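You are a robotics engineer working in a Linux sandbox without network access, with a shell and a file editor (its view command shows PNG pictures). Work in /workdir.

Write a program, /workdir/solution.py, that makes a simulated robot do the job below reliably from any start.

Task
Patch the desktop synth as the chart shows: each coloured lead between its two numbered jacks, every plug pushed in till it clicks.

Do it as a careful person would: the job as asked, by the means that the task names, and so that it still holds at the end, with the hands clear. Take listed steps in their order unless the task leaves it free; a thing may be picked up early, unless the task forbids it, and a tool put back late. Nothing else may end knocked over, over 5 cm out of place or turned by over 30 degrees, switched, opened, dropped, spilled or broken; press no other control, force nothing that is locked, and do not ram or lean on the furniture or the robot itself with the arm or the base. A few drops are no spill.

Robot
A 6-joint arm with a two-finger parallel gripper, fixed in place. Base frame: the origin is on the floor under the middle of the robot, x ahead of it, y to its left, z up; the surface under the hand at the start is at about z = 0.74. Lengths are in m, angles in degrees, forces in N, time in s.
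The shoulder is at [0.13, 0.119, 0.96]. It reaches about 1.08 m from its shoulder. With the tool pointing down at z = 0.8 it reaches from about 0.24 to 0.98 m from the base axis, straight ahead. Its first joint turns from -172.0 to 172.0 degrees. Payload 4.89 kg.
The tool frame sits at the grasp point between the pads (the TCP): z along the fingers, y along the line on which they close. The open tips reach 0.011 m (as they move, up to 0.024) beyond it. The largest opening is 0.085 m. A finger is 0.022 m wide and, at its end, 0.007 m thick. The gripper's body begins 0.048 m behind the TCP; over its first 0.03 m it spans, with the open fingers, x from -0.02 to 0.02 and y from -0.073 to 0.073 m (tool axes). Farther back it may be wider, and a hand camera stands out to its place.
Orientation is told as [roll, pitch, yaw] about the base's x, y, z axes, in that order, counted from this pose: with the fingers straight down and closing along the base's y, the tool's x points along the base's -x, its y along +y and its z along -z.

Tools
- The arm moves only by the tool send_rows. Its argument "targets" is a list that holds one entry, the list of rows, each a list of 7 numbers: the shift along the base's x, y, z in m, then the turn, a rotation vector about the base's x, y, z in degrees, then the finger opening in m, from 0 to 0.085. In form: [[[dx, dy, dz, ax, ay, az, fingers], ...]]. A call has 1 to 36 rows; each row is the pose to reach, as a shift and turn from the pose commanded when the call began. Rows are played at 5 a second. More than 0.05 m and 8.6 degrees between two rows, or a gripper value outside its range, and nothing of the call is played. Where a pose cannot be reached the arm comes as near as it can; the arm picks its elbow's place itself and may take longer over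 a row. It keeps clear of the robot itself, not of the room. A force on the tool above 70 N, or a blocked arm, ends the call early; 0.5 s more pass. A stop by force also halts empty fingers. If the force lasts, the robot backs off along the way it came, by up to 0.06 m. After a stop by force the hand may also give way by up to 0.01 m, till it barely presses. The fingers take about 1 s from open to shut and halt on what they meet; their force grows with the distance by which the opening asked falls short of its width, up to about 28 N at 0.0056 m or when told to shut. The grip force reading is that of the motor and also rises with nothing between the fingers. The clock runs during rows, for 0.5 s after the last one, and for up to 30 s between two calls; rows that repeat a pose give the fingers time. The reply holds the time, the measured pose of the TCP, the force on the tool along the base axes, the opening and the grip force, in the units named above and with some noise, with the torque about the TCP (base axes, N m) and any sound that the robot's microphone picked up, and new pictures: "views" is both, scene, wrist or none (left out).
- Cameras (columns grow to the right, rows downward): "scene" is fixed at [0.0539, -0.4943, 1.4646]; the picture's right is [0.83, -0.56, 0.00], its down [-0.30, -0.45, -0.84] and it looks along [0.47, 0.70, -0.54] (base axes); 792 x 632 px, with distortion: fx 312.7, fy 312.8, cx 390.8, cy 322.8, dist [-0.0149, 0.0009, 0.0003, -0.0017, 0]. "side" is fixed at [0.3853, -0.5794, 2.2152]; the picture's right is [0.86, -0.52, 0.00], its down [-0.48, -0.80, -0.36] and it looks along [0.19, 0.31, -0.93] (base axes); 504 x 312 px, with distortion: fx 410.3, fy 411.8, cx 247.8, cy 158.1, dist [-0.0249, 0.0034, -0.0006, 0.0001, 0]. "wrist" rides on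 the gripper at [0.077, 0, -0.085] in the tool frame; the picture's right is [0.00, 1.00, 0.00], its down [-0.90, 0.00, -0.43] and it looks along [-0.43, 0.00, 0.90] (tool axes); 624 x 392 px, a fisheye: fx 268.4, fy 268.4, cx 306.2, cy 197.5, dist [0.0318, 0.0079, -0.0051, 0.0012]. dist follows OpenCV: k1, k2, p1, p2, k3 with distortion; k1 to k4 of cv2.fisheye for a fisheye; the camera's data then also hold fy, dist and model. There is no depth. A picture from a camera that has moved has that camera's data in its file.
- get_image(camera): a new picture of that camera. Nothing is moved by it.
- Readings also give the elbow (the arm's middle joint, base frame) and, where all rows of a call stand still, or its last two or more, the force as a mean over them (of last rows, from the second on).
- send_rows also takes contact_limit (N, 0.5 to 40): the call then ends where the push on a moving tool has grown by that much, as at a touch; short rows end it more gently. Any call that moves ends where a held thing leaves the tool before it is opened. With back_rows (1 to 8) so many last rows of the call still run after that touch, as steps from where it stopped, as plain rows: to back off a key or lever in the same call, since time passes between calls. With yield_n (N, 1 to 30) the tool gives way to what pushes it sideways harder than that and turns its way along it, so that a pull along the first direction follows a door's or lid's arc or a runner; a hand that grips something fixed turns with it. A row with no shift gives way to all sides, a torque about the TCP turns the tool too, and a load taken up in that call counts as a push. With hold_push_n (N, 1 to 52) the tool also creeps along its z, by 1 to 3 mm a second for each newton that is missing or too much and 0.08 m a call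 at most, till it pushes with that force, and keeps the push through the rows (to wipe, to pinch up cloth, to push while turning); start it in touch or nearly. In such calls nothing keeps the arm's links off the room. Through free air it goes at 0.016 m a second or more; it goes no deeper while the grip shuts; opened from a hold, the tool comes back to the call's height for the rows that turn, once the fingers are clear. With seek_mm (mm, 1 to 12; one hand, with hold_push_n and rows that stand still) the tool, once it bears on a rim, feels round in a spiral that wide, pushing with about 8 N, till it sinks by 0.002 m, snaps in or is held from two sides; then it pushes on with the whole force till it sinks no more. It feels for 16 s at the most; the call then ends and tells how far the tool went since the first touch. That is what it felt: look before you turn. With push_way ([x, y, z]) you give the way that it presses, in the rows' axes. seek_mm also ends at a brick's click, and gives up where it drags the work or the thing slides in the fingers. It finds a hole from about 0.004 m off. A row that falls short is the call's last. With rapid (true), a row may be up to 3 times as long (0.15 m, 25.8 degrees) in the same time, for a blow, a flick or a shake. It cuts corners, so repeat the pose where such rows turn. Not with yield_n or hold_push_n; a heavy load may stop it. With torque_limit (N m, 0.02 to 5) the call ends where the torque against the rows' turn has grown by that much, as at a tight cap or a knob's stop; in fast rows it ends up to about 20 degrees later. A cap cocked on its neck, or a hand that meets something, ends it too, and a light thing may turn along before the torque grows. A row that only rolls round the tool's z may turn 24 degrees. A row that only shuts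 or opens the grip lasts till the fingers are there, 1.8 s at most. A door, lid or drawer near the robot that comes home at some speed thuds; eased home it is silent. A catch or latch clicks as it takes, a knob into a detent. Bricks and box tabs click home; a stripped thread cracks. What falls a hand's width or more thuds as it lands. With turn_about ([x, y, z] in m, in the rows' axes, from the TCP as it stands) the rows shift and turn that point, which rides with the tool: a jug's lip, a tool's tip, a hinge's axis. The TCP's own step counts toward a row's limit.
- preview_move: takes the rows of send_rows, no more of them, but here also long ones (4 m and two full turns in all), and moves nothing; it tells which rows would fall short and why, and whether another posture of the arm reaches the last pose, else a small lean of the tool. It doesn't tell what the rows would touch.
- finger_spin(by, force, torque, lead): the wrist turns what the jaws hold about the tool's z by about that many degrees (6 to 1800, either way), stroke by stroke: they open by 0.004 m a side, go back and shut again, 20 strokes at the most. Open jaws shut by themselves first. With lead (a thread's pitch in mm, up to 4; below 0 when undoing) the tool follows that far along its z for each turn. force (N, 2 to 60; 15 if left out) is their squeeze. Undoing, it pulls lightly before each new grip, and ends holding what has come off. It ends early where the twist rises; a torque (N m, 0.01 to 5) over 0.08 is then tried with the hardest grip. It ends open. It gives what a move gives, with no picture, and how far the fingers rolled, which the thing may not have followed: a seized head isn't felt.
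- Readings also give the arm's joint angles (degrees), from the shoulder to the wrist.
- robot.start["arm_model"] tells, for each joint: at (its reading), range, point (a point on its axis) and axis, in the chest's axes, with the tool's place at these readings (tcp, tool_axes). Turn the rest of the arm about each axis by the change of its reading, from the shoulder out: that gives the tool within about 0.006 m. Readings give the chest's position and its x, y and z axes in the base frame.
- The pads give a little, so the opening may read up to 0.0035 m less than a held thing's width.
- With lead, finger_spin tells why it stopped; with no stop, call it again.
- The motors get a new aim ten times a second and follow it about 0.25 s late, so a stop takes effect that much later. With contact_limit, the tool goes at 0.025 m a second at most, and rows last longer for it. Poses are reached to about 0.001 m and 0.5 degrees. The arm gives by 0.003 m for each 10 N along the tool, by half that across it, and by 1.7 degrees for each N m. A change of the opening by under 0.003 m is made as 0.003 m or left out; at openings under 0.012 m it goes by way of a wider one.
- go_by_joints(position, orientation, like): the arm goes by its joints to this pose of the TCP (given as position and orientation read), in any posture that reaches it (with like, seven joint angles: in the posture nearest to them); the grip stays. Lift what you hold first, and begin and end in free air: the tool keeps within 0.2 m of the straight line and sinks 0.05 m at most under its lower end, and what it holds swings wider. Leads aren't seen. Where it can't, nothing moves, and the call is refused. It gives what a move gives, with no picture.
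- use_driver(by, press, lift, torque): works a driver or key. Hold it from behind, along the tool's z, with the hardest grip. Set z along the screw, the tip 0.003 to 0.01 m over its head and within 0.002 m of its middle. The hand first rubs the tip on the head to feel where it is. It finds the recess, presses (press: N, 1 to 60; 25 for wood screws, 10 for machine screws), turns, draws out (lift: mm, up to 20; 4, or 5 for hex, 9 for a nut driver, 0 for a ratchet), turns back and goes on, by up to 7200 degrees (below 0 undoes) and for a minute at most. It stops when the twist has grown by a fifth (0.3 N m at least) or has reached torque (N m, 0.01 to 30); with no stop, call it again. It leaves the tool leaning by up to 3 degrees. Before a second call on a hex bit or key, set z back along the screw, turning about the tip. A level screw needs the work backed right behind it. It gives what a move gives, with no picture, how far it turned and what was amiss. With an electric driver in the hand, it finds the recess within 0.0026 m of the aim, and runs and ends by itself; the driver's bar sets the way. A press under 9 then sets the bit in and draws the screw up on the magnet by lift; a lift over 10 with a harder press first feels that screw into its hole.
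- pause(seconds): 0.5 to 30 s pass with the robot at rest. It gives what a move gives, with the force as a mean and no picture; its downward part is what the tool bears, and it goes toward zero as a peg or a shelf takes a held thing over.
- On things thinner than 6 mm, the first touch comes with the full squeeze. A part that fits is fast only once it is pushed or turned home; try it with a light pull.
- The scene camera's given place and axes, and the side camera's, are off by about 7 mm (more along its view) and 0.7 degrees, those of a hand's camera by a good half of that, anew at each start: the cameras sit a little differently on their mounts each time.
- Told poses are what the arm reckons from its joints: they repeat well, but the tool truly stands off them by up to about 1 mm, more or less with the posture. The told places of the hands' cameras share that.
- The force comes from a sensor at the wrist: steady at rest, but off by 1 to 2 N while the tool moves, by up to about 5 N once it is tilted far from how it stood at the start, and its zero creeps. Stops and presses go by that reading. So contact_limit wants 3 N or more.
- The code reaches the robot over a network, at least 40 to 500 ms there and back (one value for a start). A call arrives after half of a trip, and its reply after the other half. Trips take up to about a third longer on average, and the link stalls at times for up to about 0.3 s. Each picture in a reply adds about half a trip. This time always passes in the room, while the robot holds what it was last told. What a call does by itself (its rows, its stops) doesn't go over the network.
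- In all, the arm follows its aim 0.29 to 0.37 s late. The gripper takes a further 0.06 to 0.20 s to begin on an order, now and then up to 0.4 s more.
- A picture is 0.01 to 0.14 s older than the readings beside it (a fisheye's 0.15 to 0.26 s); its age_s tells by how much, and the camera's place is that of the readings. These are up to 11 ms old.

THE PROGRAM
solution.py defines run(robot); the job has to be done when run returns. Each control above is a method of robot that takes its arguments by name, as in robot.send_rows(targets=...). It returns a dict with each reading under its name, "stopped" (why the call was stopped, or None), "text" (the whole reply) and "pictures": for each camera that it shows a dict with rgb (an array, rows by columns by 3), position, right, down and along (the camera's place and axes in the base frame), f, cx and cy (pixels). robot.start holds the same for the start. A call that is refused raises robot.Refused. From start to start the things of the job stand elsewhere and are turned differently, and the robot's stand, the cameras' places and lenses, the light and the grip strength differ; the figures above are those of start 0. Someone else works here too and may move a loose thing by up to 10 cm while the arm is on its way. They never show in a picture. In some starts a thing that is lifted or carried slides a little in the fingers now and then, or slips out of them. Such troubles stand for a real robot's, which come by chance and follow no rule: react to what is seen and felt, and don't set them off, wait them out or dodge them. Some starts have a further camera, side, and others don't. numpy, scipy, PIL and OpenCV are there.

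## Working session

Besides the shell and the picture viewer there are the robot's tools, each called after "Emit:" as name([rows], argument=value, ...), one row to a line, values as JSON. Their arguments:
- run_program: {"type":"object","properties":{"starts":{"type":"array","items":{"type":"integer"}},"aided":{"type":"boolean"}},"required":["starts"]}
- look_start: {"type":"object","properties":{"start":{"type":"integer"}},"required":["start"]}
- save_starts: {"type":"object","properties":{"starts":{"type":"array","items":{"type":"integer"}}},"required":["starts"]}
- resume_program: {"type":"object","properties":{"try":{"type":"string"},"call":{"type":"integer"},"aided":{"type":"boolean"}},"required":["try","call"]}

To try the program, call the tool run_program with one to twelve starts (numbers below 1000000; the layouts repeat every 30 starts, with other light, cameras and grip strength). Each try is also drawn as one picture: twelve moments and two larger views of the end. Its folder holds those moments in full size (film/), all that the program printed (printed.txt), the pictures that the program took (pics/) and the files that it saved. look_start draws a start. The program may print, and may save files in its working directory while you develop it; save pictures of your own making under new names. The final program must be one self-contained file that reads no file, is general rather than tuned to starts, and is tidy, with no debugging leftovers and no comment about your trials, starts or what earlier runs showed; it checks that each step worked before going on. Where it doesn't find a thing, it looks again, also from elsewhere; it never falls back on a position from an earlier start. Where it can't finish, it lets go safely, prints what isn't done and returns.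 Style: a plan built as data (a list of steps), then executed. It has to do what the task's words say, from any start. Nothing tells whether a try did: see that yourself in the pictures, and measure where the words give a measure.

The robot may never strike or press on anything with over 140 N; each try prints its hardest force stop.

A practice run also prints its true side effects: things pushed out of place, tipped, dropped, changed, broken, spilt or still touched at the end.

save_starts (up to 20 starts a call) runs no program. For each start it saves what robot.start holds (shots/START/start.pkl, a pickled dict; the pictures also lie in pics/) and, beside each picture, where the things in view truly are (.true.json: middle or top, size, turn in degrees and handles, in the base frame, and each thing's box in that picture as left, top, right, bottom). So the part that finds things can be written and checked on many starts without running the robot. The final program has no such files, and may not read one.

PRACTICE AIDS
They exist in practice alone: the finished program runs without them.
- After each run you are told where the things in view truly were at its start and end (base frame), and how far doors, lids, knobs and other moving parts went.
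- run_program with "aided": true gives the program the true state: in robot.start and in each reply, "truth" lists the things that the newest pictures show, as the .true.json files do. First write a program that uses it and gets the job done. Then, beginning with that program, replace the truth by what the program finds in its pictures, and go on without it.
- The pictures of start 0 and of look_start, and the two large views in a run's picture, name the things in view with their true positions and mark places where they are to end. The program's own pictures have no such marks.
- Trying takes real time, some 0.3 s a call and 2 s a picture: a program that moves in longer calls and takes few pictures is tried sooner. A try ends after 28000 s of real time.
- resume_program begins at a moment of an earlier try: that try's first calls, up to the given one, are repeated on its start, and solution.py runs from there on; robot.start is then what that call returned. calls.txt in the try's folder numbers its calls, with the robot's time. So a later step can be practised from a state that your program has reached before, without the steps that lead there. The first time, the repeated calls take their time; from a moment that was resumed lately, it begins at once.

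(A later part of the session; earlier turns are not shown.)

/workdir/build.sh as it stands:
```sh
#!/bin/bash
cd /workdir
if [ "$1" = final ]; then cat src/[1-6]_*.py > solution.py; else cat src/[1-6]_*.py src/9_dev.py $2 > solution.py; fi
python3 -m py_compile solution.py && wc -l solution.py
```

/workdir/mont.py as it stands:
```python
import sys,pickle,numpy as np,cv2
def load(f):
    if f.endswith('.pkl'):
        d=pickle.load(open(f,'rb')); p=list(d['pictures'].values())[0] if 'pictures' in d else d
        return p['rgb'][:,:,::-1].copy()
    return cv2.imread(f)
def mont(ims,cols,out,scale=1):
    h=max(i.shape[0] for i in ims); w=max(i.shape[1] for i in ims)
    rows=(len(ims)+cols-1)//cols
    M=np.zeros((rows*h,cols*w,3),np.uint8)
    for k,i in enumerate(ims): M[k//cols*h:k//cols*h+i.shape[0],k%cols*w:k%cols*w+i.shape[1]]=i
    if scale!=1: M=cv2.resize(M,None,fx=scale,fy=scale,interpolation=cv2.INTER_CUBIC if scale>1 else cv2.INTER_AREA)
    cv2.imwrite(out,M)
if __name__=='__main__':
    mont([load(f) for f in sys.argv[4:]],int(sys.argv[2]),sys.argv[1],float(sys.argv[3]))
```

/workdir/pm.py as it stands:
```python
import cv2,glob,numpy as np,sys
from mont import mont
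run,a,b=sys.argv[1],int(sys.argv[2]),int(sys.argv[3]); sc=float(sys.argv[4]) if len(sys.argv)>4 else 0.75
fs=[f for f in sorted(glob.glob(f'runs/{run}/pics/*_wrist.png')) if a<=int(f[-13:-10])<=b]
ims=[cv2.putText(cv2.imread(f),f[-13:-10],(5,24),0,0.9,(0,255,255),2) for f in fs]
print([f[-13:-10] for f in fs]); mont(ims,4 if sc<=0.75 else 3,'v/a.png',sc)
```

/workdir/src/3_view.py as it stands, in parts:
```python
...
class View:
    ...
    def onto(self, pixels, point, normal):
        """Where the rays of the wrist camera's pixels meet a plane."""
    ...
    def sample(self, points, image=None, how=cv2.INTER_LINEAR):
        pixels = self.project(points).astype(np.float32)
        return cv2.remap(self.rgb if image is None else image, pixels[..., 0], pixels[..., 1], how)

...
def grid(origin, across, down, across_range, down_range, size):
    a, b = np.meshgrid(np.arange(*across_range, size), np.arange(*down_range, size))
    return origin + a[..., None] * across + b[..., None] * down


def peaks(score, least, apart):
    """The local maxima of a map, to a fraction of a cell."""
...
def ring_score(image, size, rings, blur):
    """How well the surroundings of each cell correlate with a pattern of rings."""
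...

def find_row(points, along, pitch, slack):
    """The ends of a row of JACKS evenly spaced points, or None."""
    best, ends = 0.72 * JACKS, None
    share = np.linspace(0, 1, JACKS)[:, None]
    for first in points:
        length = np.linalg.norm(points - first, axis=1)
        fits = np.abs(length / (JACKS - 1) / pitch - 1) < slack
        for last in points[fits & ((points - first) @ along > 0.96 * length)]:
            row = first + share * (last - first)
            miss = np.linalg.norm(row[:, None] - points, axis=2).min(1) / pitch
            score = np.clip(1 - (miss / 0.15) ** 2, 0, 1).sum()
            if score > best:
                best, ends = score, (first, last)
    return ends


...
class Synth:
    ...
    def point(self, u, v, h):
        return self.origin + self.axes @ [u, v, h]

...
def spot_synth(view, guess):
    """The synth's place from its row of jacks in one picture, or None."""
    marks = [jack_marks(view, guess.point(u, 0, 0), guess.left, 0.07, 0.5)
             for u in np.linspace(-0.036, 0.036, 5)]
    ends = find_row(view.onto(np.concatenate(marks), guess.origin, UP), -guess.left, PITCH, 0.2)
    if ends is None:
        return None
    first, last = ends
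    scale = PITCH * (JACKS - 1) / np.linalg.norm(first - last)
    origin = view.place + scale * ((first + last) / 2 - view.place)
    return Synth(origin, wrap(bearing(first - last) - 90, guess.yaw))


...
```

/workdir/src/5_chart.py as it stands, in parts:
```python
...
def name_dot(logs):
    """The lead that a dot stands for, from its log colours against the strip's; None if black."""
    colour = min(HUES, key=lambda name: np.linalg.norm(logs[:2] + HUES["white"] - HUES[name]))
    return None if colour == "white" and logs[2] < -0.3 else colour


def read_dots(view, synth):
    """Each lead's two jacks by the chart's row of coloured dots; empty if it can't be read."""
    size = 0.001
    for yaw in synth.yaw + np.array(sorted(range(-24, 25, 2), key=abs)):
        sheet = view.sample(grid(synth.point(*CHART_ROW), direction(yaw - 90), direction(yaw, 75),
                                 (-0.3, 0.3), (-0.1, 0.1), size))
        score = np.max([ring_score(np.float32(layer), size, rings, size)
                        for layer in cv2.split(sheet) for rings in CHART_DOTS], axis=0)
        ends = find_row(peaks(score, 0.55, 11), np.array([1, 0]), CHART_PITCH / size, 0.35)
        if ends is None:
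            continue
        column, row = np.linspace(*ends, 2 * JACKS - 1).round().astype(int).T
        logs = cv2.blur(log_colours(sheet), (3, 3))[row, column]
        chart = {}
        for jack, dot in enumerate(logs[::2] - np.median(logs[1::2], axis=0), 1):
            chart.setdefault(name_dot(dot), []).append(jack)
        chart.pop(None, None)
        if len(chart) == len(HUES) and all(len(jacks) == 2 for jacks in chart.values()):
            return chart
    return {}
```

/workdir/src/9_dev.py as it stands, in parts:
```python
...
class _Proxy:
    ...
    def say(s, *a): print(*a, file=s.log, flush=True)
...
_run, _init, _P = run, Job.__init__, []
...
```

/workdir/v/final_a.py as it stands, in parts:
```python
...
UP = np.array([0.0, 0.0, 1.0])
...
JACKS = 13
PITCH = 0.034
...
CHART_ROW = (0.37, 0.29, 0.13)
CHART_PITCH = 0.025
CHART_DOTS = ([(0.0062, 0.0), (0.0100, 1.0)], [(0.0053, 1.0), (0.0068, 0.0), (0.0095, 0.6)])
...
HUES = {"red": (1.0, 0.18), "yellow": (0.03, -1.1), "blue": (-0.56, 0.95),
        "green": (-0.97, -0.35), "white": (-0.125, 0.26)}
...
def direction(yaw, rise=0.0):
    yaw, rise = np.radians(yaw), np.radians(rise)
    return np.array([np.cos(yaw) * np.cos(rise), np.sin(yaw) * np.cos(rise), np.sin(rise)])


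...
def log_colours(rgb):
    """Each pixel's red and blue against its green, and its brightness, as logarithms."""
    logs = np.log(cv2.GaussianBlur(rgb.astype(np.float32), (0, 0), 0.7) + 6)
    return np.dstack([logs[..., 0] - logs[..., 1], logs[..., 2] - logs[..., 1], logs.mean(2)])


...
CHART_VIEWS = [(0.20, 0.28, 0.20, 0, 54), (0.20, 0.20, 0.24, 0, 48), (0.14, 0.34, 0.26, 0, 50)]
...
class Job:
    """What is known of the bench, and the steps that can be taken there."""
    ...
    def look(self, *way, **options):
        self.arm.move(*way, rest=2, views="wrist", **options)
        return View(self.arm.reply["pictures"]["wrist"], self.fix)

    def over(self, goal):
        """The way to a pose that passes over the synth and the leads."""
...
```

```bash
cd /workdir && python3 - <<'E'
import re
p='src/3_view.py'; s=open(p).read()
s=s.replace('''def find_row(points, along, pitch, slack):
    """The ends of a row of JACKS evenly spaced points, or None."""
    best, ends = 0.72 * JACKS, None
    share''','''def find_row(points, along, pitch, slack):
    """How well, from 0 to 1, some of the points make an even row of JACKS, and that row's ends."""
    best, ends = 0, None
    share''')
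s=s.replace('''            score = np.clip(1 - (miss / 0.15) ** 2, 0, 1).sum()
            if score > best:
                best, ends = score, (first, last)
    return ends''','''            score = np.clip(1 - (miss / 0.15) ** 2, 0, 1).mean()
            if score > best:
                best, ends = score, (first, last)
    return best, ends''')
s=s.replace('''    ends = find_row(view.onto(np.concatenate(marks), guess.origin, UP), -guess.left, PITCH, 0.2)
    if ends is None:
        return None''','''    points = view.onto(np.concatenate(marks), guess.origin, UP)
    score, ends = find_row(points, -guess.left, PITCH, 0.2)
    if score < 0.72:
        return None''')
open(p,'w').write(s)
p='src/5_chart.py'; s=open(p).read()
i=s.index('def read_dots')
s=s[:i]+'''def read_dots(view, synth):
    """Each lead's two jacks by the chart's row of coloured dots; empty if it can't be read."""
    size, rows = 0.001, []
    for yaw in synth.yaw + np.arange(-24, 25, 3):
        sheet = view.sample(grid(synth.point(*CHART_ROW), direction(yaw - 90), direction(yaw, 75),
                                 (-0.3, 0.3), (-0.1, 0.1), size))
        dots = peaks(np.max([ring_score(np.float32(layer), size, rings, size)
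                             for layer in cv2.split(sheet) for rings in CHART_DOTS], axis=0), 0.55, 11)
        rows.append((*find_row(dots, np.array([1, 0]), CHART_PITCH / size, 0.35), sheet))
    score, ends, sheet = max(rows, key=lambda row: row[0])
    if score < 0.85:
        return {}
    column, row = np.linspace(*ends, 2 * JACKS - 1).round().astype(int).T
    logs = cv2.blur(log_colours(sheet), (3, 3))[row, column]
    names = [name_dot(dot) for dot in logs[::2] - np.median(logs[1::2], axis=0)]
    if any(names.count(colour) != 2 for colour in HUES):
        return {}
    return {colour: [jack for jack, name in enumerate(names, 1) if name == colour]
            for colour in sorted(HUES, key=names.index)}


'''
open(p,'w').write(s)
E
cat > exp2.py <<'E'

# data collection: all chart views, and a picture of the held plug before and after feeling for the hole
def _rc(self):
    for pose in CHART_VIEWS:
        c = read_dots(self.look(*self.over(self.synth.pose(*pose))), self.synth); _P[0].say('   chart view', pose, c); self.chart = c or self.chart
Job.read_chart = _rc
_fh = Job.find_hole
def find_hole(self, seat):
    def held_pic(): self.look(self.arm.aim)
    held_pic()
    r = _fh(self, seat)
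    def after_pic(): self.look(self.arm.aim)
    after_pic()
    return r
Job.find_hole = find_hole
_pk = Job.pick
def pick(self, *a):
    _pk(self, *a)
    def lifted_pic(): self.look(self.arm.aim)
    lifted_pic()
Job.pick = pick
E
./build.sh dev exp2.py
```

```text
1161 solution.py
```

Emit:
run_program(starts=[72,30,49,58,80], aided=true)

```text
start 72: the program ran to its end; ended at 541 s after 243 calls; force stops 0; side effects: none; picture: runs/018_start72/film.png
truly, at the start (base frame, m): red synth lead middle [0.578, 0.143, 0.758]; red synth plug middle [0.681, 0.163, 0.762], turned -90.0 degrees; red synth plug middle [0.681, 0.123, 0.762], turned -90.0 degrees; yellow synth lead middle [0.578, 0.063, 0.758]; yellow synth plug middle [0.681, 0.083, 0.762], turned -90.0 degrees; yellow synth plug middle [0.68, 0.043, 0.762], turned -90.0 degrees; blue synth lead middle [0.577, -0.016, 0.758]; blue synth plug middle [0.68, 0.003, 0.762], turned -90.0 degrees; blue synth plug middle [0.68, -0.037, 0.762], turned -90.0 degrees; green synth lead middle [0.574, -0.589, 0.758]; green synth plug middle [0.678, -0.569, 0.762], turned -90.0 degrees; green synth plug middle [0.677, -0.609, 0.762], turned -90.0 degrees; white synth lead middle [0.573, -0.671, 0.758]; white synth plug middle [0.677, -0.651, 0.762], turned -90.0 degrees; white synth plug middle [0.677, -0.691, 0.762], turned -90.0 degrees; desktop synth middle [0.46, -0.304, 0.821], turned -90.0 degrees
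truly, at the end (base frame, m): red synth lead middle [0.333, -0.153, 0.78]; red synth plug middle [0.42, -0.168, 0.8], turned -90.0 degrees; red synth plug middle [0.42, -0.1, 0.8], turned -90.0 degrees; yellow synth lead middle [0.324, -0.234, 0.771]; yellow synth plug middle [0.42, -0.202, 0.8], turned -90.0 degrees; yellow synth plug middle [0.419, -0.27, 0.8], turned -90.0 degrees; blue synth lead middle [0.323, -0.286, 0.774]; blue synth plug middle [0.42, -0.236, 0.8], turned -90.0 degrees; blue synth plug middle [0.419, -0.338, 0.8], turned -90.0 degrees; green synth lead middle [0.322, -0.404, 0.772]; green synth plug middle [0.419, -0.372, 0.8], turned -90.0 degrees; green synth plug middle [0.419, -0.44, 0.8], turned -90.0 degrees; white synth lead middle [0.322, -0.455, 0.774]; white synth plug middle [0.419, -0.406, 0.8], turned -90.0 degrees; white synth plug middle [0.418, -0.508, 0.8], turned -90.0 degrees; desktop synth middle [0.46, -0.304, 0.821], turned -90.0 degrees
truly, parts that move: heated propagator lamp switch turns from 0 (shut) to 48 (open) degrees: -0 at the start, -0 to -0 on the way, -0 at the end

start 30: the program ran to its end; ended at 705 s after 265 calls; force stops 0; side effects: none; picture: runs/018_start30/film.png
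truly, at the start (base frame, m): red synth lead middle [0.666, 0.258, 0.758]; red synth plug middle [0.769, 0.278, 0.762], turned -90.0 degrees; red synth plug middle [0.769, 0.238, 0.762], turned -90.0 degrees; yellow synth lead middle [0.666, 0.178, 0.758]; yellow synth plug middle [0.769, 0.198, 0.762], turned -90.0 degrees; yellow synth plug middle [0.769, 0.158, 0.762], turned -90.0 degrees; blue synth lead middle [0.666, 0.099, 0.758]; blue synth plug middle [0.769, 0.118, 0.762], turned -90.0 degrees; blue synth plug middle [0.769, 0.078, 0.762], turned -90.0 degrees; green synth lead middle [0.665, -0.474, 0.758]; green synth plug middle [0.769, -0.454, 0.762], turned -90.0 degrees; green synth plug middle [0.769, -0.494, 0.762], turned -90.0 degrees; white synth lead middle [0.665, -0.556, 0.758]; white synth plug middle [0.769, -0.536, 0.762], turned -90.0 degrees; white synth plug middle [0.769, -0.576, 0.762], turned -90.0 degrees
truly, at the end (base frame, m): red synth lead middle [0.413, -0.021, 0.773]; red synth plug middle [0.509, 0.014, 0.8], turned -90.0 degrees; red synth plug middle [0.509, -0.054, 0.8], turned -90.0 degrees; yellow synth lead middle [0.414, -0.12, 0.771]; yellow synth plug middle [0.51, -0.088, 0.8], turned -90.0 degrees; yellow synth plug middle [0.509, -0.156, 0.8], turned -90.0 degrees; blue synth lead middle [0.413, -0.172, 0.774]; blue synth plug middle [0.51, -0.122, 0.8], turned -90.0 degrees; blue synth plug middle [0.509, -0.224, 0.8], turned -90.0 degrees; green synth lead middle [0.413, -0.293, 0.772]; green synth plug middle [0.51, -0.258, 0.8], turned -90.0 degrees; green synth plug middle [0.51, -0.326, 0.8], turned -90.0 degrees; white synth lead middle [0.413, -0.341, 0.775]; white synth plug middle [0.51, -0.292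, 0.8], turned -90.0 degrees; white synth plug middle [0.51, -0.394, 0.8], turned -90.0 degrees; desktop synth middle [0.551, -0.19, 0.821], turned -90.0 degrees
truly, parts that move: kitchen scale tare button slides from 0 (shut) to 2 (open) mm: -0 at the start, -0 to -0 on the way, -0 at the end

start 49: the program ran to its end; ended at 521 s after 241 calls; force stops 0; side effects: none; picture: runs/018_start49/film.png
truly, at the start (base frame, m): red synth lead middle [0.59, 0.244, 0.758]; red synth plug middle [0.693, 0.265, 0.762], turned -90.0 degrees; red synth plug middle [0.693, 0.225, 0.762], turned -90.0 degrees; yellow synth lead middle [0.59, 0.164, 0.758]; yellow synth plug middle [0.693, 0.185, 0.762], turned -90.0 degrees; yellow synth plug middle [0.694, 0.145, 0.762], turned -90.0 degrees; blue synth lead middle [0.59, 0.085, 0.758]; blue synth plug middle [0.694, 0.105, 0.762], turned -90.0 degrees; blue synth plug middle [0.694, 0.065, 0.762], turned -90.0 degrees; green synth lead middle [0.592, -0.488, 0.758]; green synth plug middle [0.695, -0.467, 0.762], turned -90.0 degrees; green synth plug middle [0.695, -0.507, 0.762], turned -90.0 degrees; white synth lead middle [0.592, -0.57, 0.758]; white synth plug middle [0.696, -0.549, 0.762], turned -90.0 degrees; white synth plug middle [0.696, -0.589, 0.762], turned -90.0 degrees; desktop synth middle [0.476, -0.204, 0.821], turned -90.0 degrees
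truly, at the end (base frame, m): red synth lead middle [0.347, -0.043, 0.775]; red synth plug middle [0.434, 0.0, 0.8], turned -90.0 degrees; red synth plug middle [0.435, -0.068, 0.8], turned -90.0 degrees; yellow synth lead middle [0.339, -0.137, 0.771]; yellow synth plug middle [0.435, -0.102, 0.8], turned -90.0 degrees; yellow synth plug middle [0.435, -0.17, 0.8], turned -90.0 degrees; blue synth lead middle [0.339, -0.186, 0.774]; blue synth plug middle [0.435, -0.136, 0.8], turned -90.0 degrees; blue synth plug middle [0.435, -0.238, 0.8], turned -90.0 degrees; green synth lead middle [0.339, -0.305, 0.772]; green synth plug middle [0.435, -0.272, 0.8], turned -90.0 degrees; green synth plug middle [0.436, -0.34, 0.8], turned -90.0 degrees; white synth lead middle [0.339, -0.355, 0.774]; white synth plug middle [0.435, -0.306, 0.8], turned -90.0 degrees; white synth plug middle [0.436, -0.408, 0.8], turned -90.0 degrees; desktop synth middle [0.476, -0.204, 0.821], turned -90.0 degrees
truly, parts that move: heated propagator lamp switch turns from 0 (shut) to 48 (open) degrees: -0 at the start, -0 to -0 on the way, -0 at the end

start 58: the program ran to its end; ended at 520 s after 239 calls; force stops 0; side effects: none; picture: runs/018_start58/film.png
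truly, at the start (base frame, m): red synth lead middle [0.71, 0.139, 0.758]; red synth plug middle [0.814, 0.154, 0.762], turned -93.0 degrees; red synth plug middle [0.812, 0.114, 0.762], turned -93.0 degrees; yellow synth lead middle [0.707, 0.059, 0.758]; yellow synth plug middle [0.81, 0.074, 0.762], turned -93.0 degrees; yellow synth plug middle [0.809, 0.034, 0.762], turned -93.0 degrees; blue synth lead middle [0.702, -0.02, 0.758]; blue synth plug middle [0.807, -0.006, 0.762], turned -93.0 degrees; blue synth plug middle [0.805, -0.046, 0.762], turned -93.0 degrees; green synth lead middle [0.675, -0.592, 0.758]; green synth plug middle [0.779, -0.577, 0.762], turned -93.0 degrees; green synth plug middle [0.777, -0.617, 0.762], turned -93.0 degrees; white synth lead middle [0.671, -0.674, 0.758]; white synth plug middle [0.775, -0.659, 0.762], turned -93.0 degrees; white synth plug middle [0.773, -0.699, 0.762], turned -93.0 degrees; kitchen scale tare button middle [0.644, 0.395, 0.899], slid to -0.0 (shut 0.0, open 0.002)
truly, at the end (base frame, m): red synth lead middle [0.444, -0.128, 0.773]; red synth plug middle [0.542, -0.097, 0.8], turned -93.0 degrees; red synth plug middle [0.539, -0.165, 0.8], turned -93.0 degrees; yellow synth lead middle [0.44, -0.227, 0.772]; yellow synth plug middle [0.537, -0.199, 0.8], turned -93.0 degrees; yellow synth plug middle [0.534, -0.267, 0.8], turned -93.0 degrees; blue synth lead middle [0.437, -0.278, 0.774]; blue synth plug middle [0.536, -0.233, 0.8], turned -93.0 degrees; blue synth plug middle [0.531, -0.335, 0.8], turned -93.0 degrees; green synth lead middle [0.431, -0.396, 0.772]; green synth plug middle [0.529, -0.369, 0.8], turned -93.0 degrees; green synth plug middle [0.526, -0.437, 0.8], turned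 -93.0 degrees; white synth lead middle [0.429, -0.447, 0.774]; white synth plug middle [0.528, -0.403, 0.8], turned -93.0 degrees; white synth plug middle [0.523, -0.505, 0.8], turned -93.0 degrees; desktop synth middle [0.574, -0.303, 0.821], turned -93.0 degrees
truly, parts that move: kitchen scale tare button slides from 0 (shut) to 2 (open) mm: -0 at the start, -0 to -0 on the way, -0 at the end; heated propagator lamp switch turns from 0 (shut) to 48 (open) degrees: -0 at the start, -0 to -0 on the way, -0 at the end; heated propagator warmth selector turns from 0 (shut) to 150 (open) degrees: 0 at the start, 0 to 0 on the way, 0 at the end

start 80: the program ran to its end; ended at 588 s after 239 calls; force stops 0; side effects: none; picture: runs/018_start80/film.png
truly, at the start (base frame, m): red synth lead middle [0.609, 0.156, 0.758]; red synth plug middle [0.713, 0.173, 0.762], turned -92.0 degrees; red synth plug middle [0.711, 0.133, 0.762], turned -92.0 degrees; yellow synth lead middle [0.606, 0.077, 0.758]; yellow synth plug middle [0.71, 0.093, 0.762], turned -92.0 degrees; yellow synth plug middle [0.708, 0.053, 0.762], turned -92.0 degrees; blue synth lead middle [0.603, -0.003, 0.758]; blue synth plug middle [0.707, 0.013, 0.762], turned -92.0 degrees; blue synth plug middle [0.705, -0.027, 0.762], turned -92.0 degrees; green synth lead middle [0.581, -0.575, 0.758]; green synth plug middle [0.685, -0.559, 0.762], turned -92.0 degrees; green synth plug middle [0.684, -0.599, 0.762], turned -92.0 degrees; white synth lead middle [0.578, -0.657, 0.758]; white synth plug middle [0.682, -0.641, 0.762], turned -92.0 degrees; white synth plug middle [0.681, -0.681, 0.762], turned -92.0 degrees; desktop synth middle [0.476, -0.287, 0.821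], turned -92.0 degrees
truly, at the end (base frame, m): red synth lead middle [0.354, -0.132, 0.78]; red synth plug middle [0.441, -0.15, 0.8], turned -92.0 degrees; red synth plug middle [0.444, -0.082, 0.8], turned -92.0 degrees; yellow synth lead middle [0.343, -0.212, 0.771]; yellow synth plug middle [0.44, -0.183, 0.8], turned -92.0 degrees; yellow synth plug middle [0.437, -0.251, 0.8], turned -92.0 degrees; blue synth lead middle [0.341, -0.264, 0.774]; blue synth plug middle [0.439, -0.217, 0.8], turned -92.0 degrees; blue synth plug middle [0.435, -0.319, 0.8], turned -92.0 degrees; green synth lead middle [0.336, -0.382, 0.772]; green synth plug middle [0.433, -0.353, 0.8], turned -92.0 degrees; green synth plug middle [0.431, -0.421, 0.8], turned -92.0 degrees; white synth lead middle [0.334, -0.433, 0.774]; white synth plug middle [0.432, -0.387, 0.8], turned -92.0 degrees; white synth plug middle [0.428, -0.489, 0.8], turned -92.0 degrees; desktop synth middle [0.477, -0.287, 0.821], turned -92.0 degrees
truly, parts that move: kitchen scale tare button slides from 0 (shut) to 2 (open) mm: -0 at the start, -0 to -0 on the way, -0 at the end
```

```bash
cd /workdir; grep -h "chart view" runs/018_*/log.txt | cut -c1-130; for r in 72 30 49 58 80; do echo == $r; grep -E "lifted_pic|held_pic|after_pic|seek|SETB|   hole|regrip.grip" runs/018_start$r/log.txt | sed -E 's/ t=[0-9.]*//; s/(insert|pick|confirm)\.//; s/ T \[[^]]*\]//; s/\[ */[/g; s/  */ /g; s/ F \[[^]]*\]//; s/ PIC//; s/find_hole\.//' | awk '{if($2 ~ /_pic/){printf "%s %s", $1, substr($2,1,1); for(i=9;i<=NF;i++) if($i!="off"&&$i!="w") printf " %s",$i; printf " | "} else if ($1=="hole") print $0; else printf "%s %s | ", $1, "SEEK/" $2}'; done
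```

```text
   chart view (0.2, 0.28, 0.2, 0, 54) {'red': [1, 3], 'yellow': [4, 6], 'blue': [5, 8], 'green': [9, 11], 'white': [10, 13]}
   chart view (0.2, 0.2, 0.24, 0, 48) {'red': [1, 3], 'yellow': [4, 6], 'blue': [5, 8], 'green': [9, 11], 'white': [10, 13]}
   chart view (0.14, 0.34, 0.26, 0, 50) {'red': [1, 3], 'yellow': [4, 6], 'blue': [5, 8], 'green': [9, 11], 'white': [10, 13]}
   chart view (0.2, 0.28, 0.2, 0, 54) {'red': [1, 3], 'yellow': [4, 6], 'blue': [5, 8], 'green': [9, 11], 'white': [10, 13]}
   chart view (0.2, 0.2, 0.24, 0, 48) {'red': [1, 3], 'yellow': [4, 6], 'blue': [5, 8], 'green': [9, 11], 'white': [10, 13]}
   chart view (0.14, 0.34, 0.26, 0, 50) {'red': [1, 3], 'yellow': [4, 6], 'blue': [5, 8], 'green': [9, 11], 'white': [10, 13]}
   chart view (0.2, 0.28, 0.2, 0, 54) {'red': [1, 3], 'yellow': [4, 6], 'blue': [5, 8], 'green': [9, 11], 'white': [10, 13]}
   chart view (0.2, 0.2, 0.24, 0, 48) {'red': [1, 3], 'yellow': [4, 6], 'blue': [5, 8], 'green': [9, 11], 'white': [10, 13]}
   chart view (0.14, 0.34, 0.26, 0, 50) {'red': [1, 3], 'yellow': [4, 6], 'blue': [5, 8], 'green': [9, 11], 'white': [10, 13]}
   chart view (0.2, 0.28, 0.2, 0, 54) {'red': [1, 3], 'yellow': [4, 6], 'blue': [5, 8], 'green': [9, 11], 'white': [10, 13]}
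   chart view (0.2, 0.2, 0.24, 0, 48) {'red': [1, 3], 'yellow': [4, 6], 'blue': [5, 8], 'green': [9, 11], 'white': [10, 13]}
   chart view (0.14, 0.34, 0.26, 0, 50) {'red': [1, 3], 'yellow': [4, 6], 'blue': [5, 8], 'green': [9, 11], 'white': [10, 13]}
   chart view (0.2, 0.28, 0.2, 0, 54) {'red': [1, 3], 'yellow': [4, 6], 'blue': [5, 8], 'green': [9, 11], 'white': [10, 13]}
   chart view (0.2, 0.2, 0.24, 0, 48) {'red': [1, 3], 'yellow': [4, 6], 'blue': [5, 8], 'green': [9, 11], 'white': [10, 13]}
   chart view (0.14, 0.34, 0.26, 0, 50) {'red': [1, 3], 'yellow': [4, 6], 'blue': [5, 8], 'green': [9, 11], 'white': [10, 13]}
== 72
21 l 0.1 0.0141 red [2. -0. 0.9] yaw 0 rise 0 | 28 h 0.0141 red [1.7 0.3 0.9] yaw 0 rise 3 | 32 SEEK/find_hole | 33 a 0.0141 red [1.9 -0.3 0.8] yaw -0 rise 0 |  hole [0. -0.7 -0.5] above 0.2
47 l 0.0129 red [-0.2 -0. 0.1] yaw -1 rise 1 | 49 h 0.0133 red [-0.6 0.1 -0. ] yaw -1 rise 1 | 52 a 0.0129 red [-0.2 0.5 0.8] yaw -0 rise 0 |  hole [-0. -0.6 -0.3] above 0.3
66 l 0.0141 yellow [0.4 0.3 1.5] yaw -0 rise 0 | 73 h 0.0141 yellow [0.6 -0.4 0.8] yaw 0 rise -1 | 76 a 0.0141 yellow [0.4 0.4 0.4] yaw -0 rise 0 |  hole [0. -0.5 0.4] above 0.0
90 l 0.0129 yellow [0.7 0.1 0.4] yaw -0 rise 0 | 92 h 0.0133 yellow [1.2 0.2 0.4] yaw -0 rise 0 | 95 a 0.0129 yellow [1. -0.6 0.7] yaw 0 rise 0 |  hole [0. -0.5 0. ] above -0.0
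109 l 0.0141 blue [0.1 -0.2 1.2] yaw -0 rise 0 | 116 h 0.1 0.0137 blue [-0.5 -0.4 0.9] yaw -0 rise 0 | 119 a 0.0141 blue [-0.2 -0.6 0.5] yaw -1 rise 0 |  hole [-0. -0.3 0.1] above 0.1
133 l 0.0129 blue [-0.8 -0.1 0.3] yaw -0 rise 0 | 135 h 0.2 0.0129 blue [-0.8 0.2 -0. ] yaw 0 rise 0 | 138 a 0.0129 blue [-0.6 -0.5 0.7] yaw 0 rise 0 |  hole [0. -0.7 -0. ] above 0.1
153 l 0.0141 green [-0.2 -0.2 1.1] yaw -0 rise 0 | 160 h 0.0141 green [-0. 0.3 1.1] yaw 0 rise 0 | 163 a 0.0141 green [-0.2 0.4 0.8] yaw -0 rise 0 |  hole [-0. -0.5 0.1] above -0.0
177 l 0.0129 green [0.3 -0.4 -0.2] yaw -0 rise 0 | 179 h 0.0129 green [-0.3 0.2 0. ] yaw -1 rise 0 | 182 a 0.0129 green [-0.4 -0.3 0.1] yaw -1 rise 0 |  hole [0. -0.7 0.2] above 0.5
196 l 0.0141 white [-0.1 0.5 1. ] yaw 0 rise 0 | 203 h 0.0141 white [0.2 -0.6 1.1] yaw 0 rise 3 | 207 SEEK/find_hole | 208 a 0.0141 white [0.2 -0.6 0.9] yaw -0 rise -1 |  hole [0. -0.4 -0.5] above 0.2
222 l 0.0133 white [-0.5 0.4 0.6] yaw -1 rise 0 | 224 h 0.0 0.0133 white [-0.8 -0.5 0.9] yaw -0 rise 0 | 227 a 0.0129 white [-0.5 0.4 0.5] yaw -0 rise 0 |  hole [-0. -0.5 0.5] above -0.1
== 30
23 l 0.0141 red [1.4 -0.1 0.4] yaw 0 rise 0 | 30 h 0.0141 red [1.5 0.5 1.4] yaw 0 rise 0 | 33 a 0.0141 red [1.5 0. 1. ] yaw 0 rise 0 |  hole [-0. -0.7 0.1] above -0.4
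47 l 0.0132 red [-0.4 0.5 1. ] yaw 0 rise 0 | 49 h 0.0132 red [-0.2 -0.1 -0. ] yaw 1 rise 0 | 52 a 0.0128 red [0.6 -0. 0.4] yaw 0 rise 0 |  hole [0. -0.6 0.3] above 0.1
66 l 0.0141 yellow [1.6 0.2 0.8] yaw -0 rise 0 | 73 h -0.1 0.0141 yellow [2.1 0. 0.9] yaw -0 rise 0 | 76 a 0.0141 yellow [2.1 -0.3 1.1] yaw 0 rise 0 |  hole [0. -0.4 -0.5] above 0.3
90 l 0.0128 yellow [1.9 0.4 0.1] yaw -0 rise 0 | 92 h 0.0128 yellow [2.5 -0.1 -0.8] yaw 1 rise 4 | 96 SEEK/find_hole | 97 a 0.2 0.0128 yellow [1.6 -0.2 -0.4] yaw 0 rise 1 |  hole [0. -0.6 -0.1] above -0.0
105 SEEK/regrip.grip | 120 l 0.0141 blue [-0.2 0. 1.1] yaw 0 rise 0 | 127 h 0.0141 blue [-0.8 -0.4 1.2] yaw 0 rise 0 | 130 a 0.0141 blue [-0.7 -0.6 0.3] yaw 0 rise 0 |  hole [-0. -0.2 0.4] above 0.0
144 l 0.0128 blue [-0.3 -0.1 -0.6] yaw 1 rise 2 | 146 h 0.0128 blue [-0.7 -0.5 -0.8] yaw 0 rise 2 | 150 SEEK/find_hole | 151 a 0.0128 blue [-0.2 0.3 -0.6] yaw -1 rise 0 |  hole [0. -0.6 0.2] above -0.1
159 SEEK/regrip.grip | 175 l 0.0141 green [-0. 0.1 0.5] yaw -0 rise 0 | 182 h -0.2 0.0136 green [0. 0.5 2.2] yaw -0 rise 2 | 186 SEEK/find_hole | 187 a 0.0132 green [-0.4 -0.4 2.5] yaw -0 rise -1 |  hole [0. -0.2 -0.6] above -0.1
201 l 0.0128 green [-0.4 -0.1 0.2] yaw -0 rise 0 | 203 h 0.0128 green [0.2 0.6 0.6] yaw -1 rise 0 | 206 a 0.0128 green [0.4 0.1 0.5] yaw -0 rise 0 |  hole [-0. -0.6 0.1] above 0.3
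220 l 0.0141 white [1. 0.5 1. ] yaw -0 rise 0 | 227 h 0.0141 white [0.2 0.1 0.7] yaw -0 rise 0 | 230 a 0.0141 white [0.2 -0.3 0.2] yaw 0 rise 0 |  hole [0. -0.3 0. ] above 0.4
244 l 0.0128 white [0.1 -0. 0.1] yaw -0 rise 0 | 246 h -0.1 0.0128 white [-0. 0. -0.1] yaw 0 rise 0 | 249 a 0.0128 white [-0.3 -0.2 0.7] yaw 0 rise 0 |  hole [0. -0.4 0.2] above 0.0
== 49
21 l 0.0139 red [-0.8 -0.2 0.7] yaw -0 rise 0 | 28 h 0.0139 red [-1.2 0.5 0.3] yaw 0 rise 0 | 31 a 0.0139 red [-0.7 -0.2 0.6] yaw -1 rise 0 |  hole [0. -1. -0.1] above 0.1
45 l 0.0132 red [1.1 0.1 0.2] yaw -1 rise 0 | 47 h 0.0132 red [1.4 0.2 0.6] yaw -1 rise -1 | 51 SEEK/find_hole | 52 a 0.0132 red [1.4 0.5 -0. ] yaw -0 rise -1 |  hole [0. -1.2 0.7] above 0.1
66 l 0.0139 yellow [0.1 -0.4 0.7] yaw 1 rise 0 | 73 h 0.0139 yellow [0.1 0.2 0.4] yaw 0 rise 0 | 76 a 0.0137 yellow [0.5 -0.1 -0.1] yaw -1 rise 0 |  hole [0. -1.1 0.5] above 0.1
90 l 0.0127 yellow [0.6 -0.1 -0.1] yaw -0 rise 1 | 92 h 0.0132 yellow [1.2 -0.1 0.1] yaw 0 rise 1 | 95 a 0.0132 yellow [-0.3 0.8 0.3] yaw -1 rise 0 |  hole [0. -1. 0.2] above 0.1
109 l 0.0139 blue [-1.8 0.1 0.4] yaw 0 rise 0 | 116 h 0.0139 blue [-2. 0.5 0.4] yaw -0 rise 0 | 119 a 0.0139 blue [-1.3 0.5 0.1] yaw -1 rise 0 |  hole [0. -0.7 0. ] above 0.5
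133 l 0.0127 blue [-1.9 -0.2 -0. ] yaw -0 rise 0 | 135 h 0.0132 blue [-0.5 0.7 0.3] yaw -1 rise 0 | 138 a 0.0132 blue [-1.2 0.9 0.2] yaw -1 rise 0 |  hole [-0. -1.1 0.4] above 0.2
153 l 0.0139 green [-0.9 -0.4 0.7] yaw 1 rise 0 | 160 h 0.0139 green [-0.8 -0.2 0.3] yaw -0 rise 0 | 163 a 0.0139 green [-0.9 -0. 0.2] yaw -0 rise 0 |  hole [0. -1.2 0.3] above 0.3
177 l 0.0127 green [-1.5 -0.2 -0.4] yaw -0 rise 0 | 179 h 0.0132 green [-1.1 0.7 0. ] yaw -1 rise 0 | 182 a 0.0132 green [-1.2 0. -0.3] yaw -1 rise 0 |  hole [-0. -1.1 0.8] above -0.0
196 l 0.0139 white [-0.8 0.1 0.5] yaw 0 rise 0 | 203 h 0.0139 white [-0.1 0.3 0.4] yaw -0 rise 0 | 206 a 0.0139 white [-0.9 0. 0.3] yaw -1 rise 0 |  hole [-0. -1.2 0. ] above 0.3
220 l 0.0127 white [-0.1 -0.8 -0.5] yaw -0 rise 0 | 222 h 0.3 0.0132 white [-0. 0. -0.3] yaw -1 rise 0 | 225 a 0.0132 white [-0.2 -0.1 0.2] yaw -1 rise 0 |  hole [0. -1. 0.4] above 0.0
== 58
21 l 0.014 red [0.2 -0.6 1.1] yaw -0 rise 0 | 28 h 0.014 red [0.2 -0. 0.8] yaw -0 rise 0 | 31 a 0.014 red [0.6 -0.2 0.9] yaw -0 rise 0 |  hole [0. -0.5 -0.2] above 0.1
45 l 0.0128 red [-1.6 0.2 0.2] yaw 0 rise 0 | 47 h 0.0131 red [-1.5 0.1 0.5] yaw 1 rise 1 | 50 a 0.0128 red [-1.5 0.2 0.5] yaw -0 rise 1 |  hole [-0. -0.8 -0. ] above -0.1
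64 l 0.014 yellow [0.7 -0.9 0.1] yaw 0 rise 0 | 71 h 0.014 yellow [0.7 -0.6 1.2] yaw 0 rise 2 | 74 a 0.014 yellow [0.5 -0.2 1.4] yaw -0 rise 0 |  hole [-0. -0.7 -1.1] above 0.1
88 l 0.0128 yellow [2.1 -0.4 0.1] yaw -0 rise 0 | 90 h 0.0131 yellow [2.1 0.6 -0.4] yaw -1 rise 0 | 93 a 0.0131 yellow [1.6 -0.3 0.1] yaw -0 rise 0 |  hole [0. -0.3 0.3] above 0.2
107 l 0.014 blue [-0.4 -0.4 1.1] yaw -0 rise 0 | 114 h 0.014 blue [-0.3 -0.3 0.8] yaw -0 rise 0 | 117 a 0.014 blue [-0.5 -0.4 0.9] yaw -0 rise 0 |  hole [0. -0.5 -0.3] above 0.1
131 l 0.0128 blue [0. -0.8 0.2] yaw 0 rise 0 | 133 h 0.0128 blue [-0.1 -0.3 0.3] yaw -0 rise 0 | 136 a 0.0128 blue [-0.5 -0.2 -0.1] yaw -0 rise 0 |  hole [-0. -0.6 0.5] above 0.3
151 l 0.014 green [0.6 -0.3 1. ] yaw -0 rise 0 | 158 h 0.014 green [0.8 0.5 0.4] yaw 0 rise 0 | 161 a 0.014 green [0.4 0. 0.3] yaw -0 rise 0 |  hole [0. -0.9 -0.2] above 0.4
175 l 0.0128 green [1.2 0.1 0.9] yaw -0 rise 0 | 177 h 0.3 0.0128 green [0.2 0.4 0.7] yaw -0 rise 0 | 180 a 0.0128 green [0.2 0.1 0.2] yaw -1 rise 0 |  hole [-0. -0.8 0.6] above -0.0
194 l 0.014 white [-0.1 -0.3 -0.4] yaw 0 rise 0 | 201 h 0.014 white [-0.3 -0.2 0.3] yaw 0 rise 0 | 204 a 0.014 white [-0.4 0.2 0.3] yaw -0 rise 0 |  hole [-0. -1.1 -0.1] above 0.5
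218 l 0.0128 white [1.5 -0.7 0.1] yaw 0 rise 0 | 220 h 0.0128 white [1.6 0.1 0.6] yaw 0 rise 0 | 223 a 0.0128 white [0.7 -0.3 0.3] yaw -0 rise 0 |  hole [-0. -0.7 0.5] above -0.0
== 80
21 l 0.0141 red [1.7 -0.5 0.9] yaw -0 rise 0 | 28 h 0.0141 red [1.5 -0.4 1.3] yaw -0 rise 1 | 31 a 0.0141 red [1.3 -0.9 1.3] yaw 0 rise 0 |  hole [0. -0.2 -0.4] above -0.0
45 l -0.2 0.0129 red [0.9 0.8 0.1] yaw -0 rise 0 | 47 h 0.0129 red [-0.3 -1. 0.8] yaw -1 rise 0 | 50 a 0.0129 red [0.3 -1. 0.5] yaw 0 rise 0 |  hole [-0. 0. -0.1] above 0.6
64 l 0.0141 yellow [1. -0.4 1.4] yaw 0 rise 0 | 71 h 0.0141 yellow [0.2 -0.7 0.9] yaw -0 rise 0 | 74 a 0.0141 yellow [0.7 -0.9 1.4] yaw 0 rise 0 |  hole [-0. -0.1 -0.3] above -0.1
88 l 0.0129 yellow [1.3 0. 0.5] yaw -0 rise 0 | 90 h 0.0129 yellow [0.3 -0.9 0.9] yaw -0 rise 0 | 93 a 0.0129 yellow [-0.1 -0.9 0.6] yaw -0 rise 0 |  hole [-0. -0. 0.1] above 0.4
107 l 0.0141 blue [0.6 -0.3 1.3] yaw -0 rise 0 | 114 h 0.4 0.0141 blue [-1. -1.2 1.1] yaw -0 rise 0 | 117 a 0.0141 blue [-0.7 -1.1 1.3] yaw 0 rise 0 |  hole [0. -0. -0.2] above -0.1
131 l 0.0129 blue [0.8 0. 0.4] yaw -0 rise 0 | 133 h 0.0132 blue [-0.4 -0.3 0.2] yaw -1 rise -1 | 136 a 0.0129 blue [-0.5 -1.3 0.9] yaw 0 rise 0 |  hole [0. 0.2 0.2] above 0.1
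151 l 0.0141 green [-0.2 -0.6 1.7] yaw 1 rise 0 | 158 h 0.0141 green [0. -0.5 1.4] yaw -0 rise 0 | 161 a 0.0141 green [0.6 -0.6 1.1] yaw -0 rise -1 |  hole [-0. -0.2 -0.2] above 0.4
175 l 0.0129 green [0.2 -0.6 0.9] yaw 0 rise 0 | 177 h 0.0129 green [-1.1 -1.1 0.7] yaw -0 rise 0 | 180 a 0.1 0.0129 green [-0.7 -0.7 1.1] yaw -0 rise 0 |  hole [-0. -0.4 -0. ] above -0.1
194 l 0.0141 white [-0.1 -0.8 1.2] yaw 0 rise 0 | 201 h 0.0141 white [0.5 -0.3 1.2] yaw -0 rise 0 | 204 a 0.0141 white [0.6 -1. 0.8] yaw 0 rise 0 |  hole [-0. -0.1 -0.2] above 0.1
218 l 0.0129 white [-0.3 -0.4 0.6] yaw -0 rise 0 | 220 h 0.0132 white [-1.7 -0.6 0.3] yaw -0 rise 0 | 223 a 0.0129 white [-1.2 -1.2 0.9] yaw -0 rise 0 |  hole [-0. 0.1 0.1] above 0.1
```

```bash
cd /workdir && python3 - <<'E'
from mont import *
fs=[('72',21),('72',28),('72',73),('72',196),('72',203),('30',90),('30',92),('30',97),('30',146),('30',182),('49',47),('80',220)]
ims=[cv2.putText(cv2.resize(load(f'runs/018_start{r}/{n:03d}.pkl')[170:370,256:356],None,fx=3,fy=3,interpolation=cv2.INTER_CUBIC),f'{r}/{n}',(5,24),0,0.8,(0,255,255),2) for r,n in fs]
mont(ims,6,'v/a.png')
E
```

```text
(no output)
```

View /workdir/v/a.png

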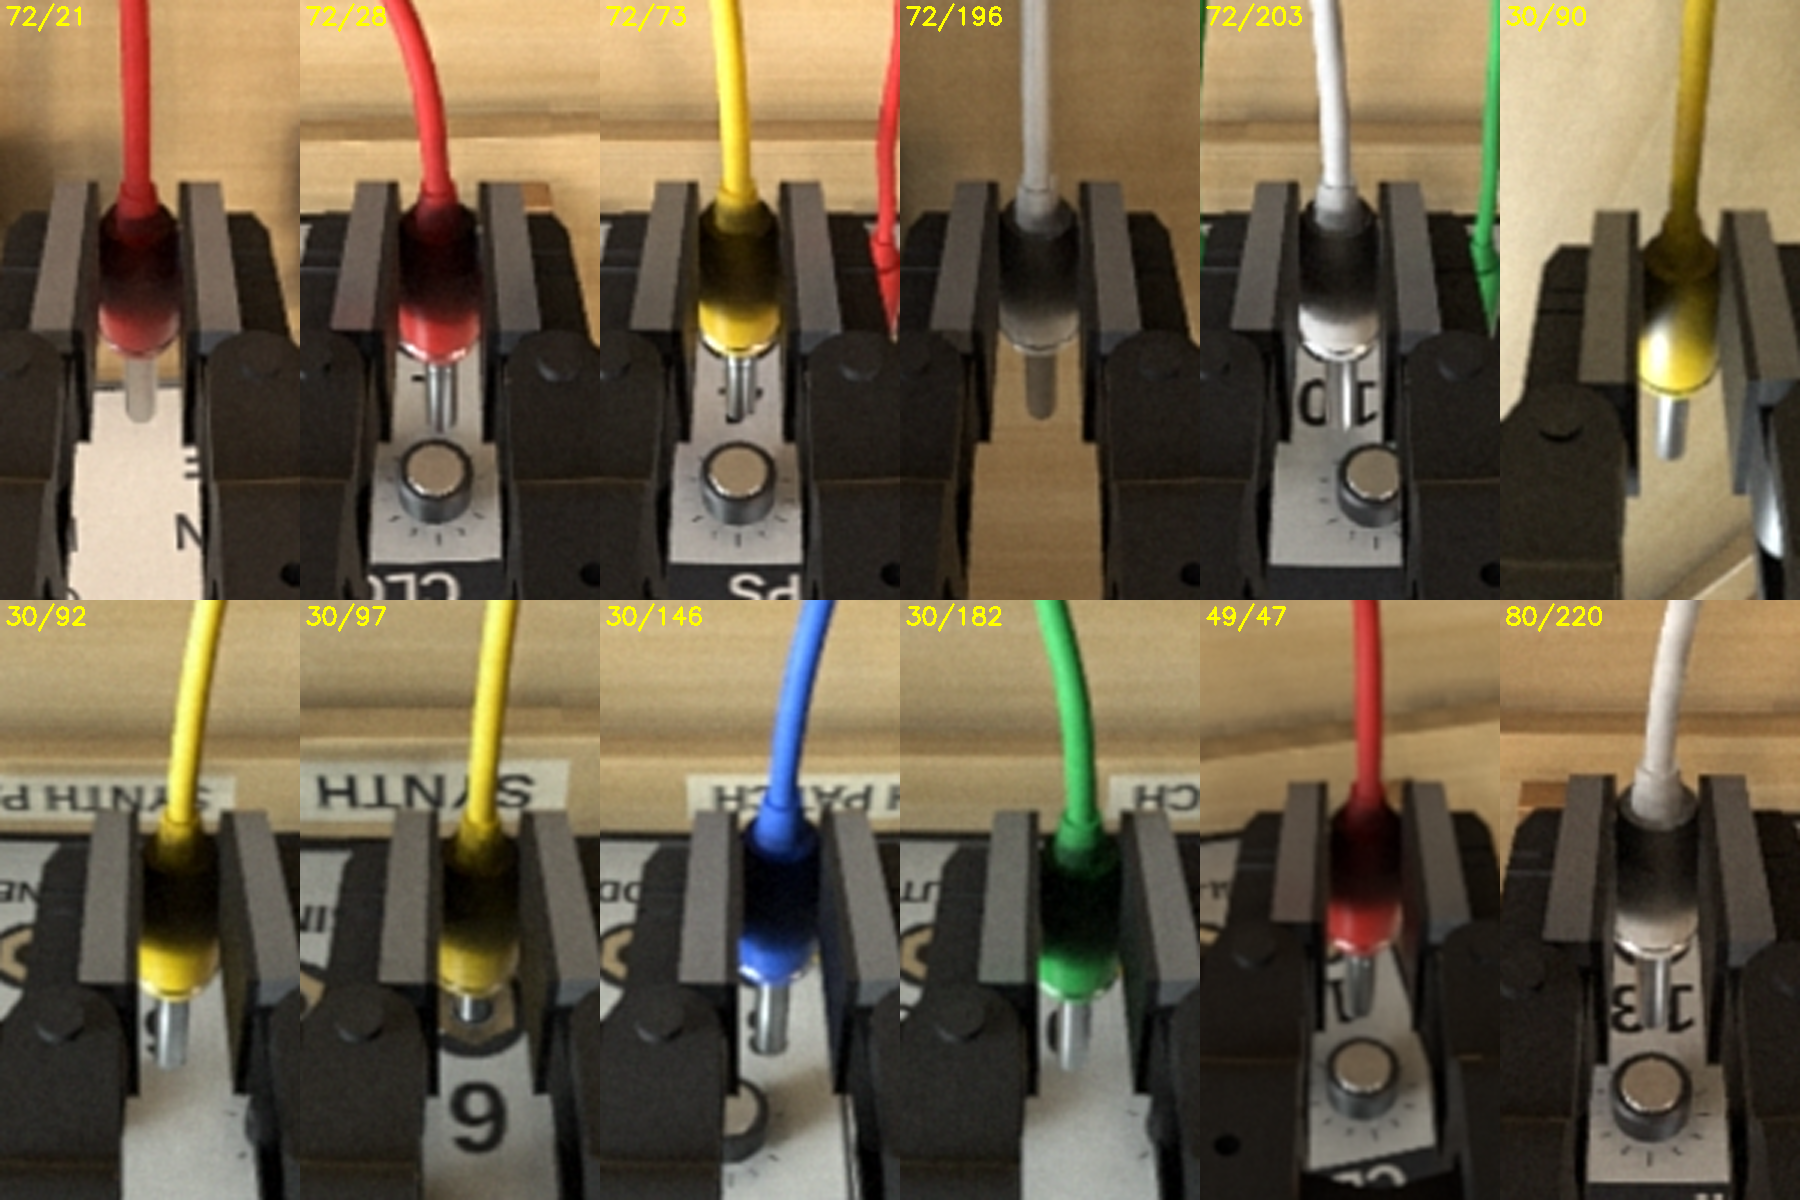

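```bash
cd /workdir && python3 pm.py 017_start72 42 84 0.75; cat exp1.py | head -40; awk '{printf "%s:%s ",$1,$2}' runs/017_start72/calls.txt | cut -c1-1500
```

```text
['042', '043', '045', '046', '047', '049', '050', '052', '053', '055', '056', '058', '084']

def _run(robot):
    job = Job(robot); arm = job.arm
    job.synth = Synth([0.43480541, -0.1083488, 0.79930778], 0.5194375)
    job.fix = np.array([0.00500248, 0.00419973, -0.00523495, -0.00650894, 0.00351658, 0.00424492])
    arm.opening = SHUT; robot.colour = 'red'
    job.hold = Hold(10, 0.0001)
    for jack, dy, dt in [(7, 0, 0), (7, 2, 0), (7, -2, 0), (7, 0, 2), (7, 0, -2), (7, 3, 0), (7, -3, 0), (7, 0, 3), (7, 0, -3), (7, -4, 0), (7, 3, 3), (3, -3, 0), (7, 0, 0)]:
        exp(job, jack, dy, dt)

def exp(job, jack, dy, dt):
    arm = job.arm; job.arm.robot.say('===== exp', jack, dy, dt)
    seat0 = job.seat_pose(jack)
    seat = seat0 + [0, 0, 0, dy, dt, 0]
    seat[:3] -= 0.04 * (direction(job.synth.yaw + dy, dt) - job.synth.inward)
    arm.move(shifted(job.backed(seat, PIN + 0.025), 0.02 * UP), step=0.03)
    arm.move(job.backed(seat, PIN + 0.009), step=0.015, rest=3)
    if not arm.move(job.backed(seat, PIN - 0.013), step=0.0015, contact_limit=12, rest=1):
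        arm.move(job.backed(seat, PIN - 0.013), step=0.0015, contact_limit=18, rest=1)
    clicks = arm.clicks
    for rock in (0, 2, 3):
        start = job.backed(seat, job.short_of(seat))
        way = []
        for k in range(1, 17 if rock else 9):
            a, b = rock * np.cos(k * np.pi / 4), rock * np.sin(k * np.pi / 4)
            if k == 16: a = b = 0
            way.append(start + np.r_[0.04 * (job.synth.inward - direction(job.synth.yaw + a, b)), a, b, 0])
        arm.aim = start if rock else arm.aim
        arm.move(*way, hold_push_n=19, push_way=list(job.synth.inward))
        arm.aim = job.backed(seat, job.short_of(seat))
        if arm.clicks > clicks: break
    job.arm.robot.say('RESULT', jack, dy, dt, arm.clicks > clicks, rock, round(job.short_of(seat) * 1000, 1), [t['centre'] for t in job.arm.robot.now.get('desktop synth', [])])
    arm.move(job.backed(arm.aim, 0.002), rest=2)
    arm.move(job.backed(seat, PIN + 0.02), step=0.004, rest=2)
1:3.5 2:5.8 3:8.0 4:10.0 5:11.7 6:13.9 7:16.3 8:18.6 9:19.5 10:24.3 11:27.6 12:30.2 13:31.8 14:34.2 15:36.6 16:37.6 17:39.3 18:40.5 19:44.8 20:49.7 21:51.4 22:53.8 23:57.9 24:60.7 25:62.6 26:66.4 27:69.5 28:70.5 29:72.0 30:73.3 31:75.5 32:77.7 33:79.4 34:81.8 35:85.0 36:89.3 37:93.2 38:96.2 39:100.9 40:105.5 41:109.9 42:112.5 43:114.6 44:117.1 45:118.9 46:123.1 47:124.2 48:128.2 49:132.3 50:134.0 51:136.4 52:140.5 53:143.2 54:145.2 55:148.8 56:149.7 57:154.0 58:156.3 59:157.3 60:159.2 61:160.6 62:162.7 63:164.8 64:167.3 65:169.0 66:170.2 67:172.9 68:173.8 69:175.4 70:176.7 71:178.9 72:181.1 73:186.3 74:187.6 75:190.0 76:192.2 77:193.2 78:195.1 79:196.2 80:200.9 81:202.9 82:206.6 83:209.7 84:210.6 85:212.2 86:213.5 87:215.6 88:217.7 89:220.2 90:221.9 91:223.5 92:226.2 93:227.2 94:228.7 95:230.0 96:232.1 97:234.8 98:237.3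 99:238.7 100:241.1 101:243.5 102:244.4 103:246.4 104:247.5 105:251.8 106:256.8 107:258.5 108:260.8 109:264.9 110:267.7 111:269.6 112:273.3 113:276.4 114:277.4 115:278.9 116:280.4 117:282.6 118:284.8 119:289.0 120:290.3 121:292.7 122:294.9 123:295.9 124:297.6 125:298.8 126:302.5 127:304.4 128:308.1 129:311.3 130:312.2 131:313.9 132:315.3 133:317.4 134:320.4 135:322.9 136:324.3 137:326.8 138:329.2 139:330.1 140:332.0 141:333.1 142:337.5 143:342.2 144:343.9 145:346.3 146:350.4 147:353.2 148:355.1 149:357.9 150:358.8 151:376.3 152:377.6 153:379.2 154:381.5 155:382.4 156:400.0 157:403.7 158:404.6 159:406.4 160:407.8 161:409.9 162:412.0 163:414.5 164:416.2 165:418.2
```

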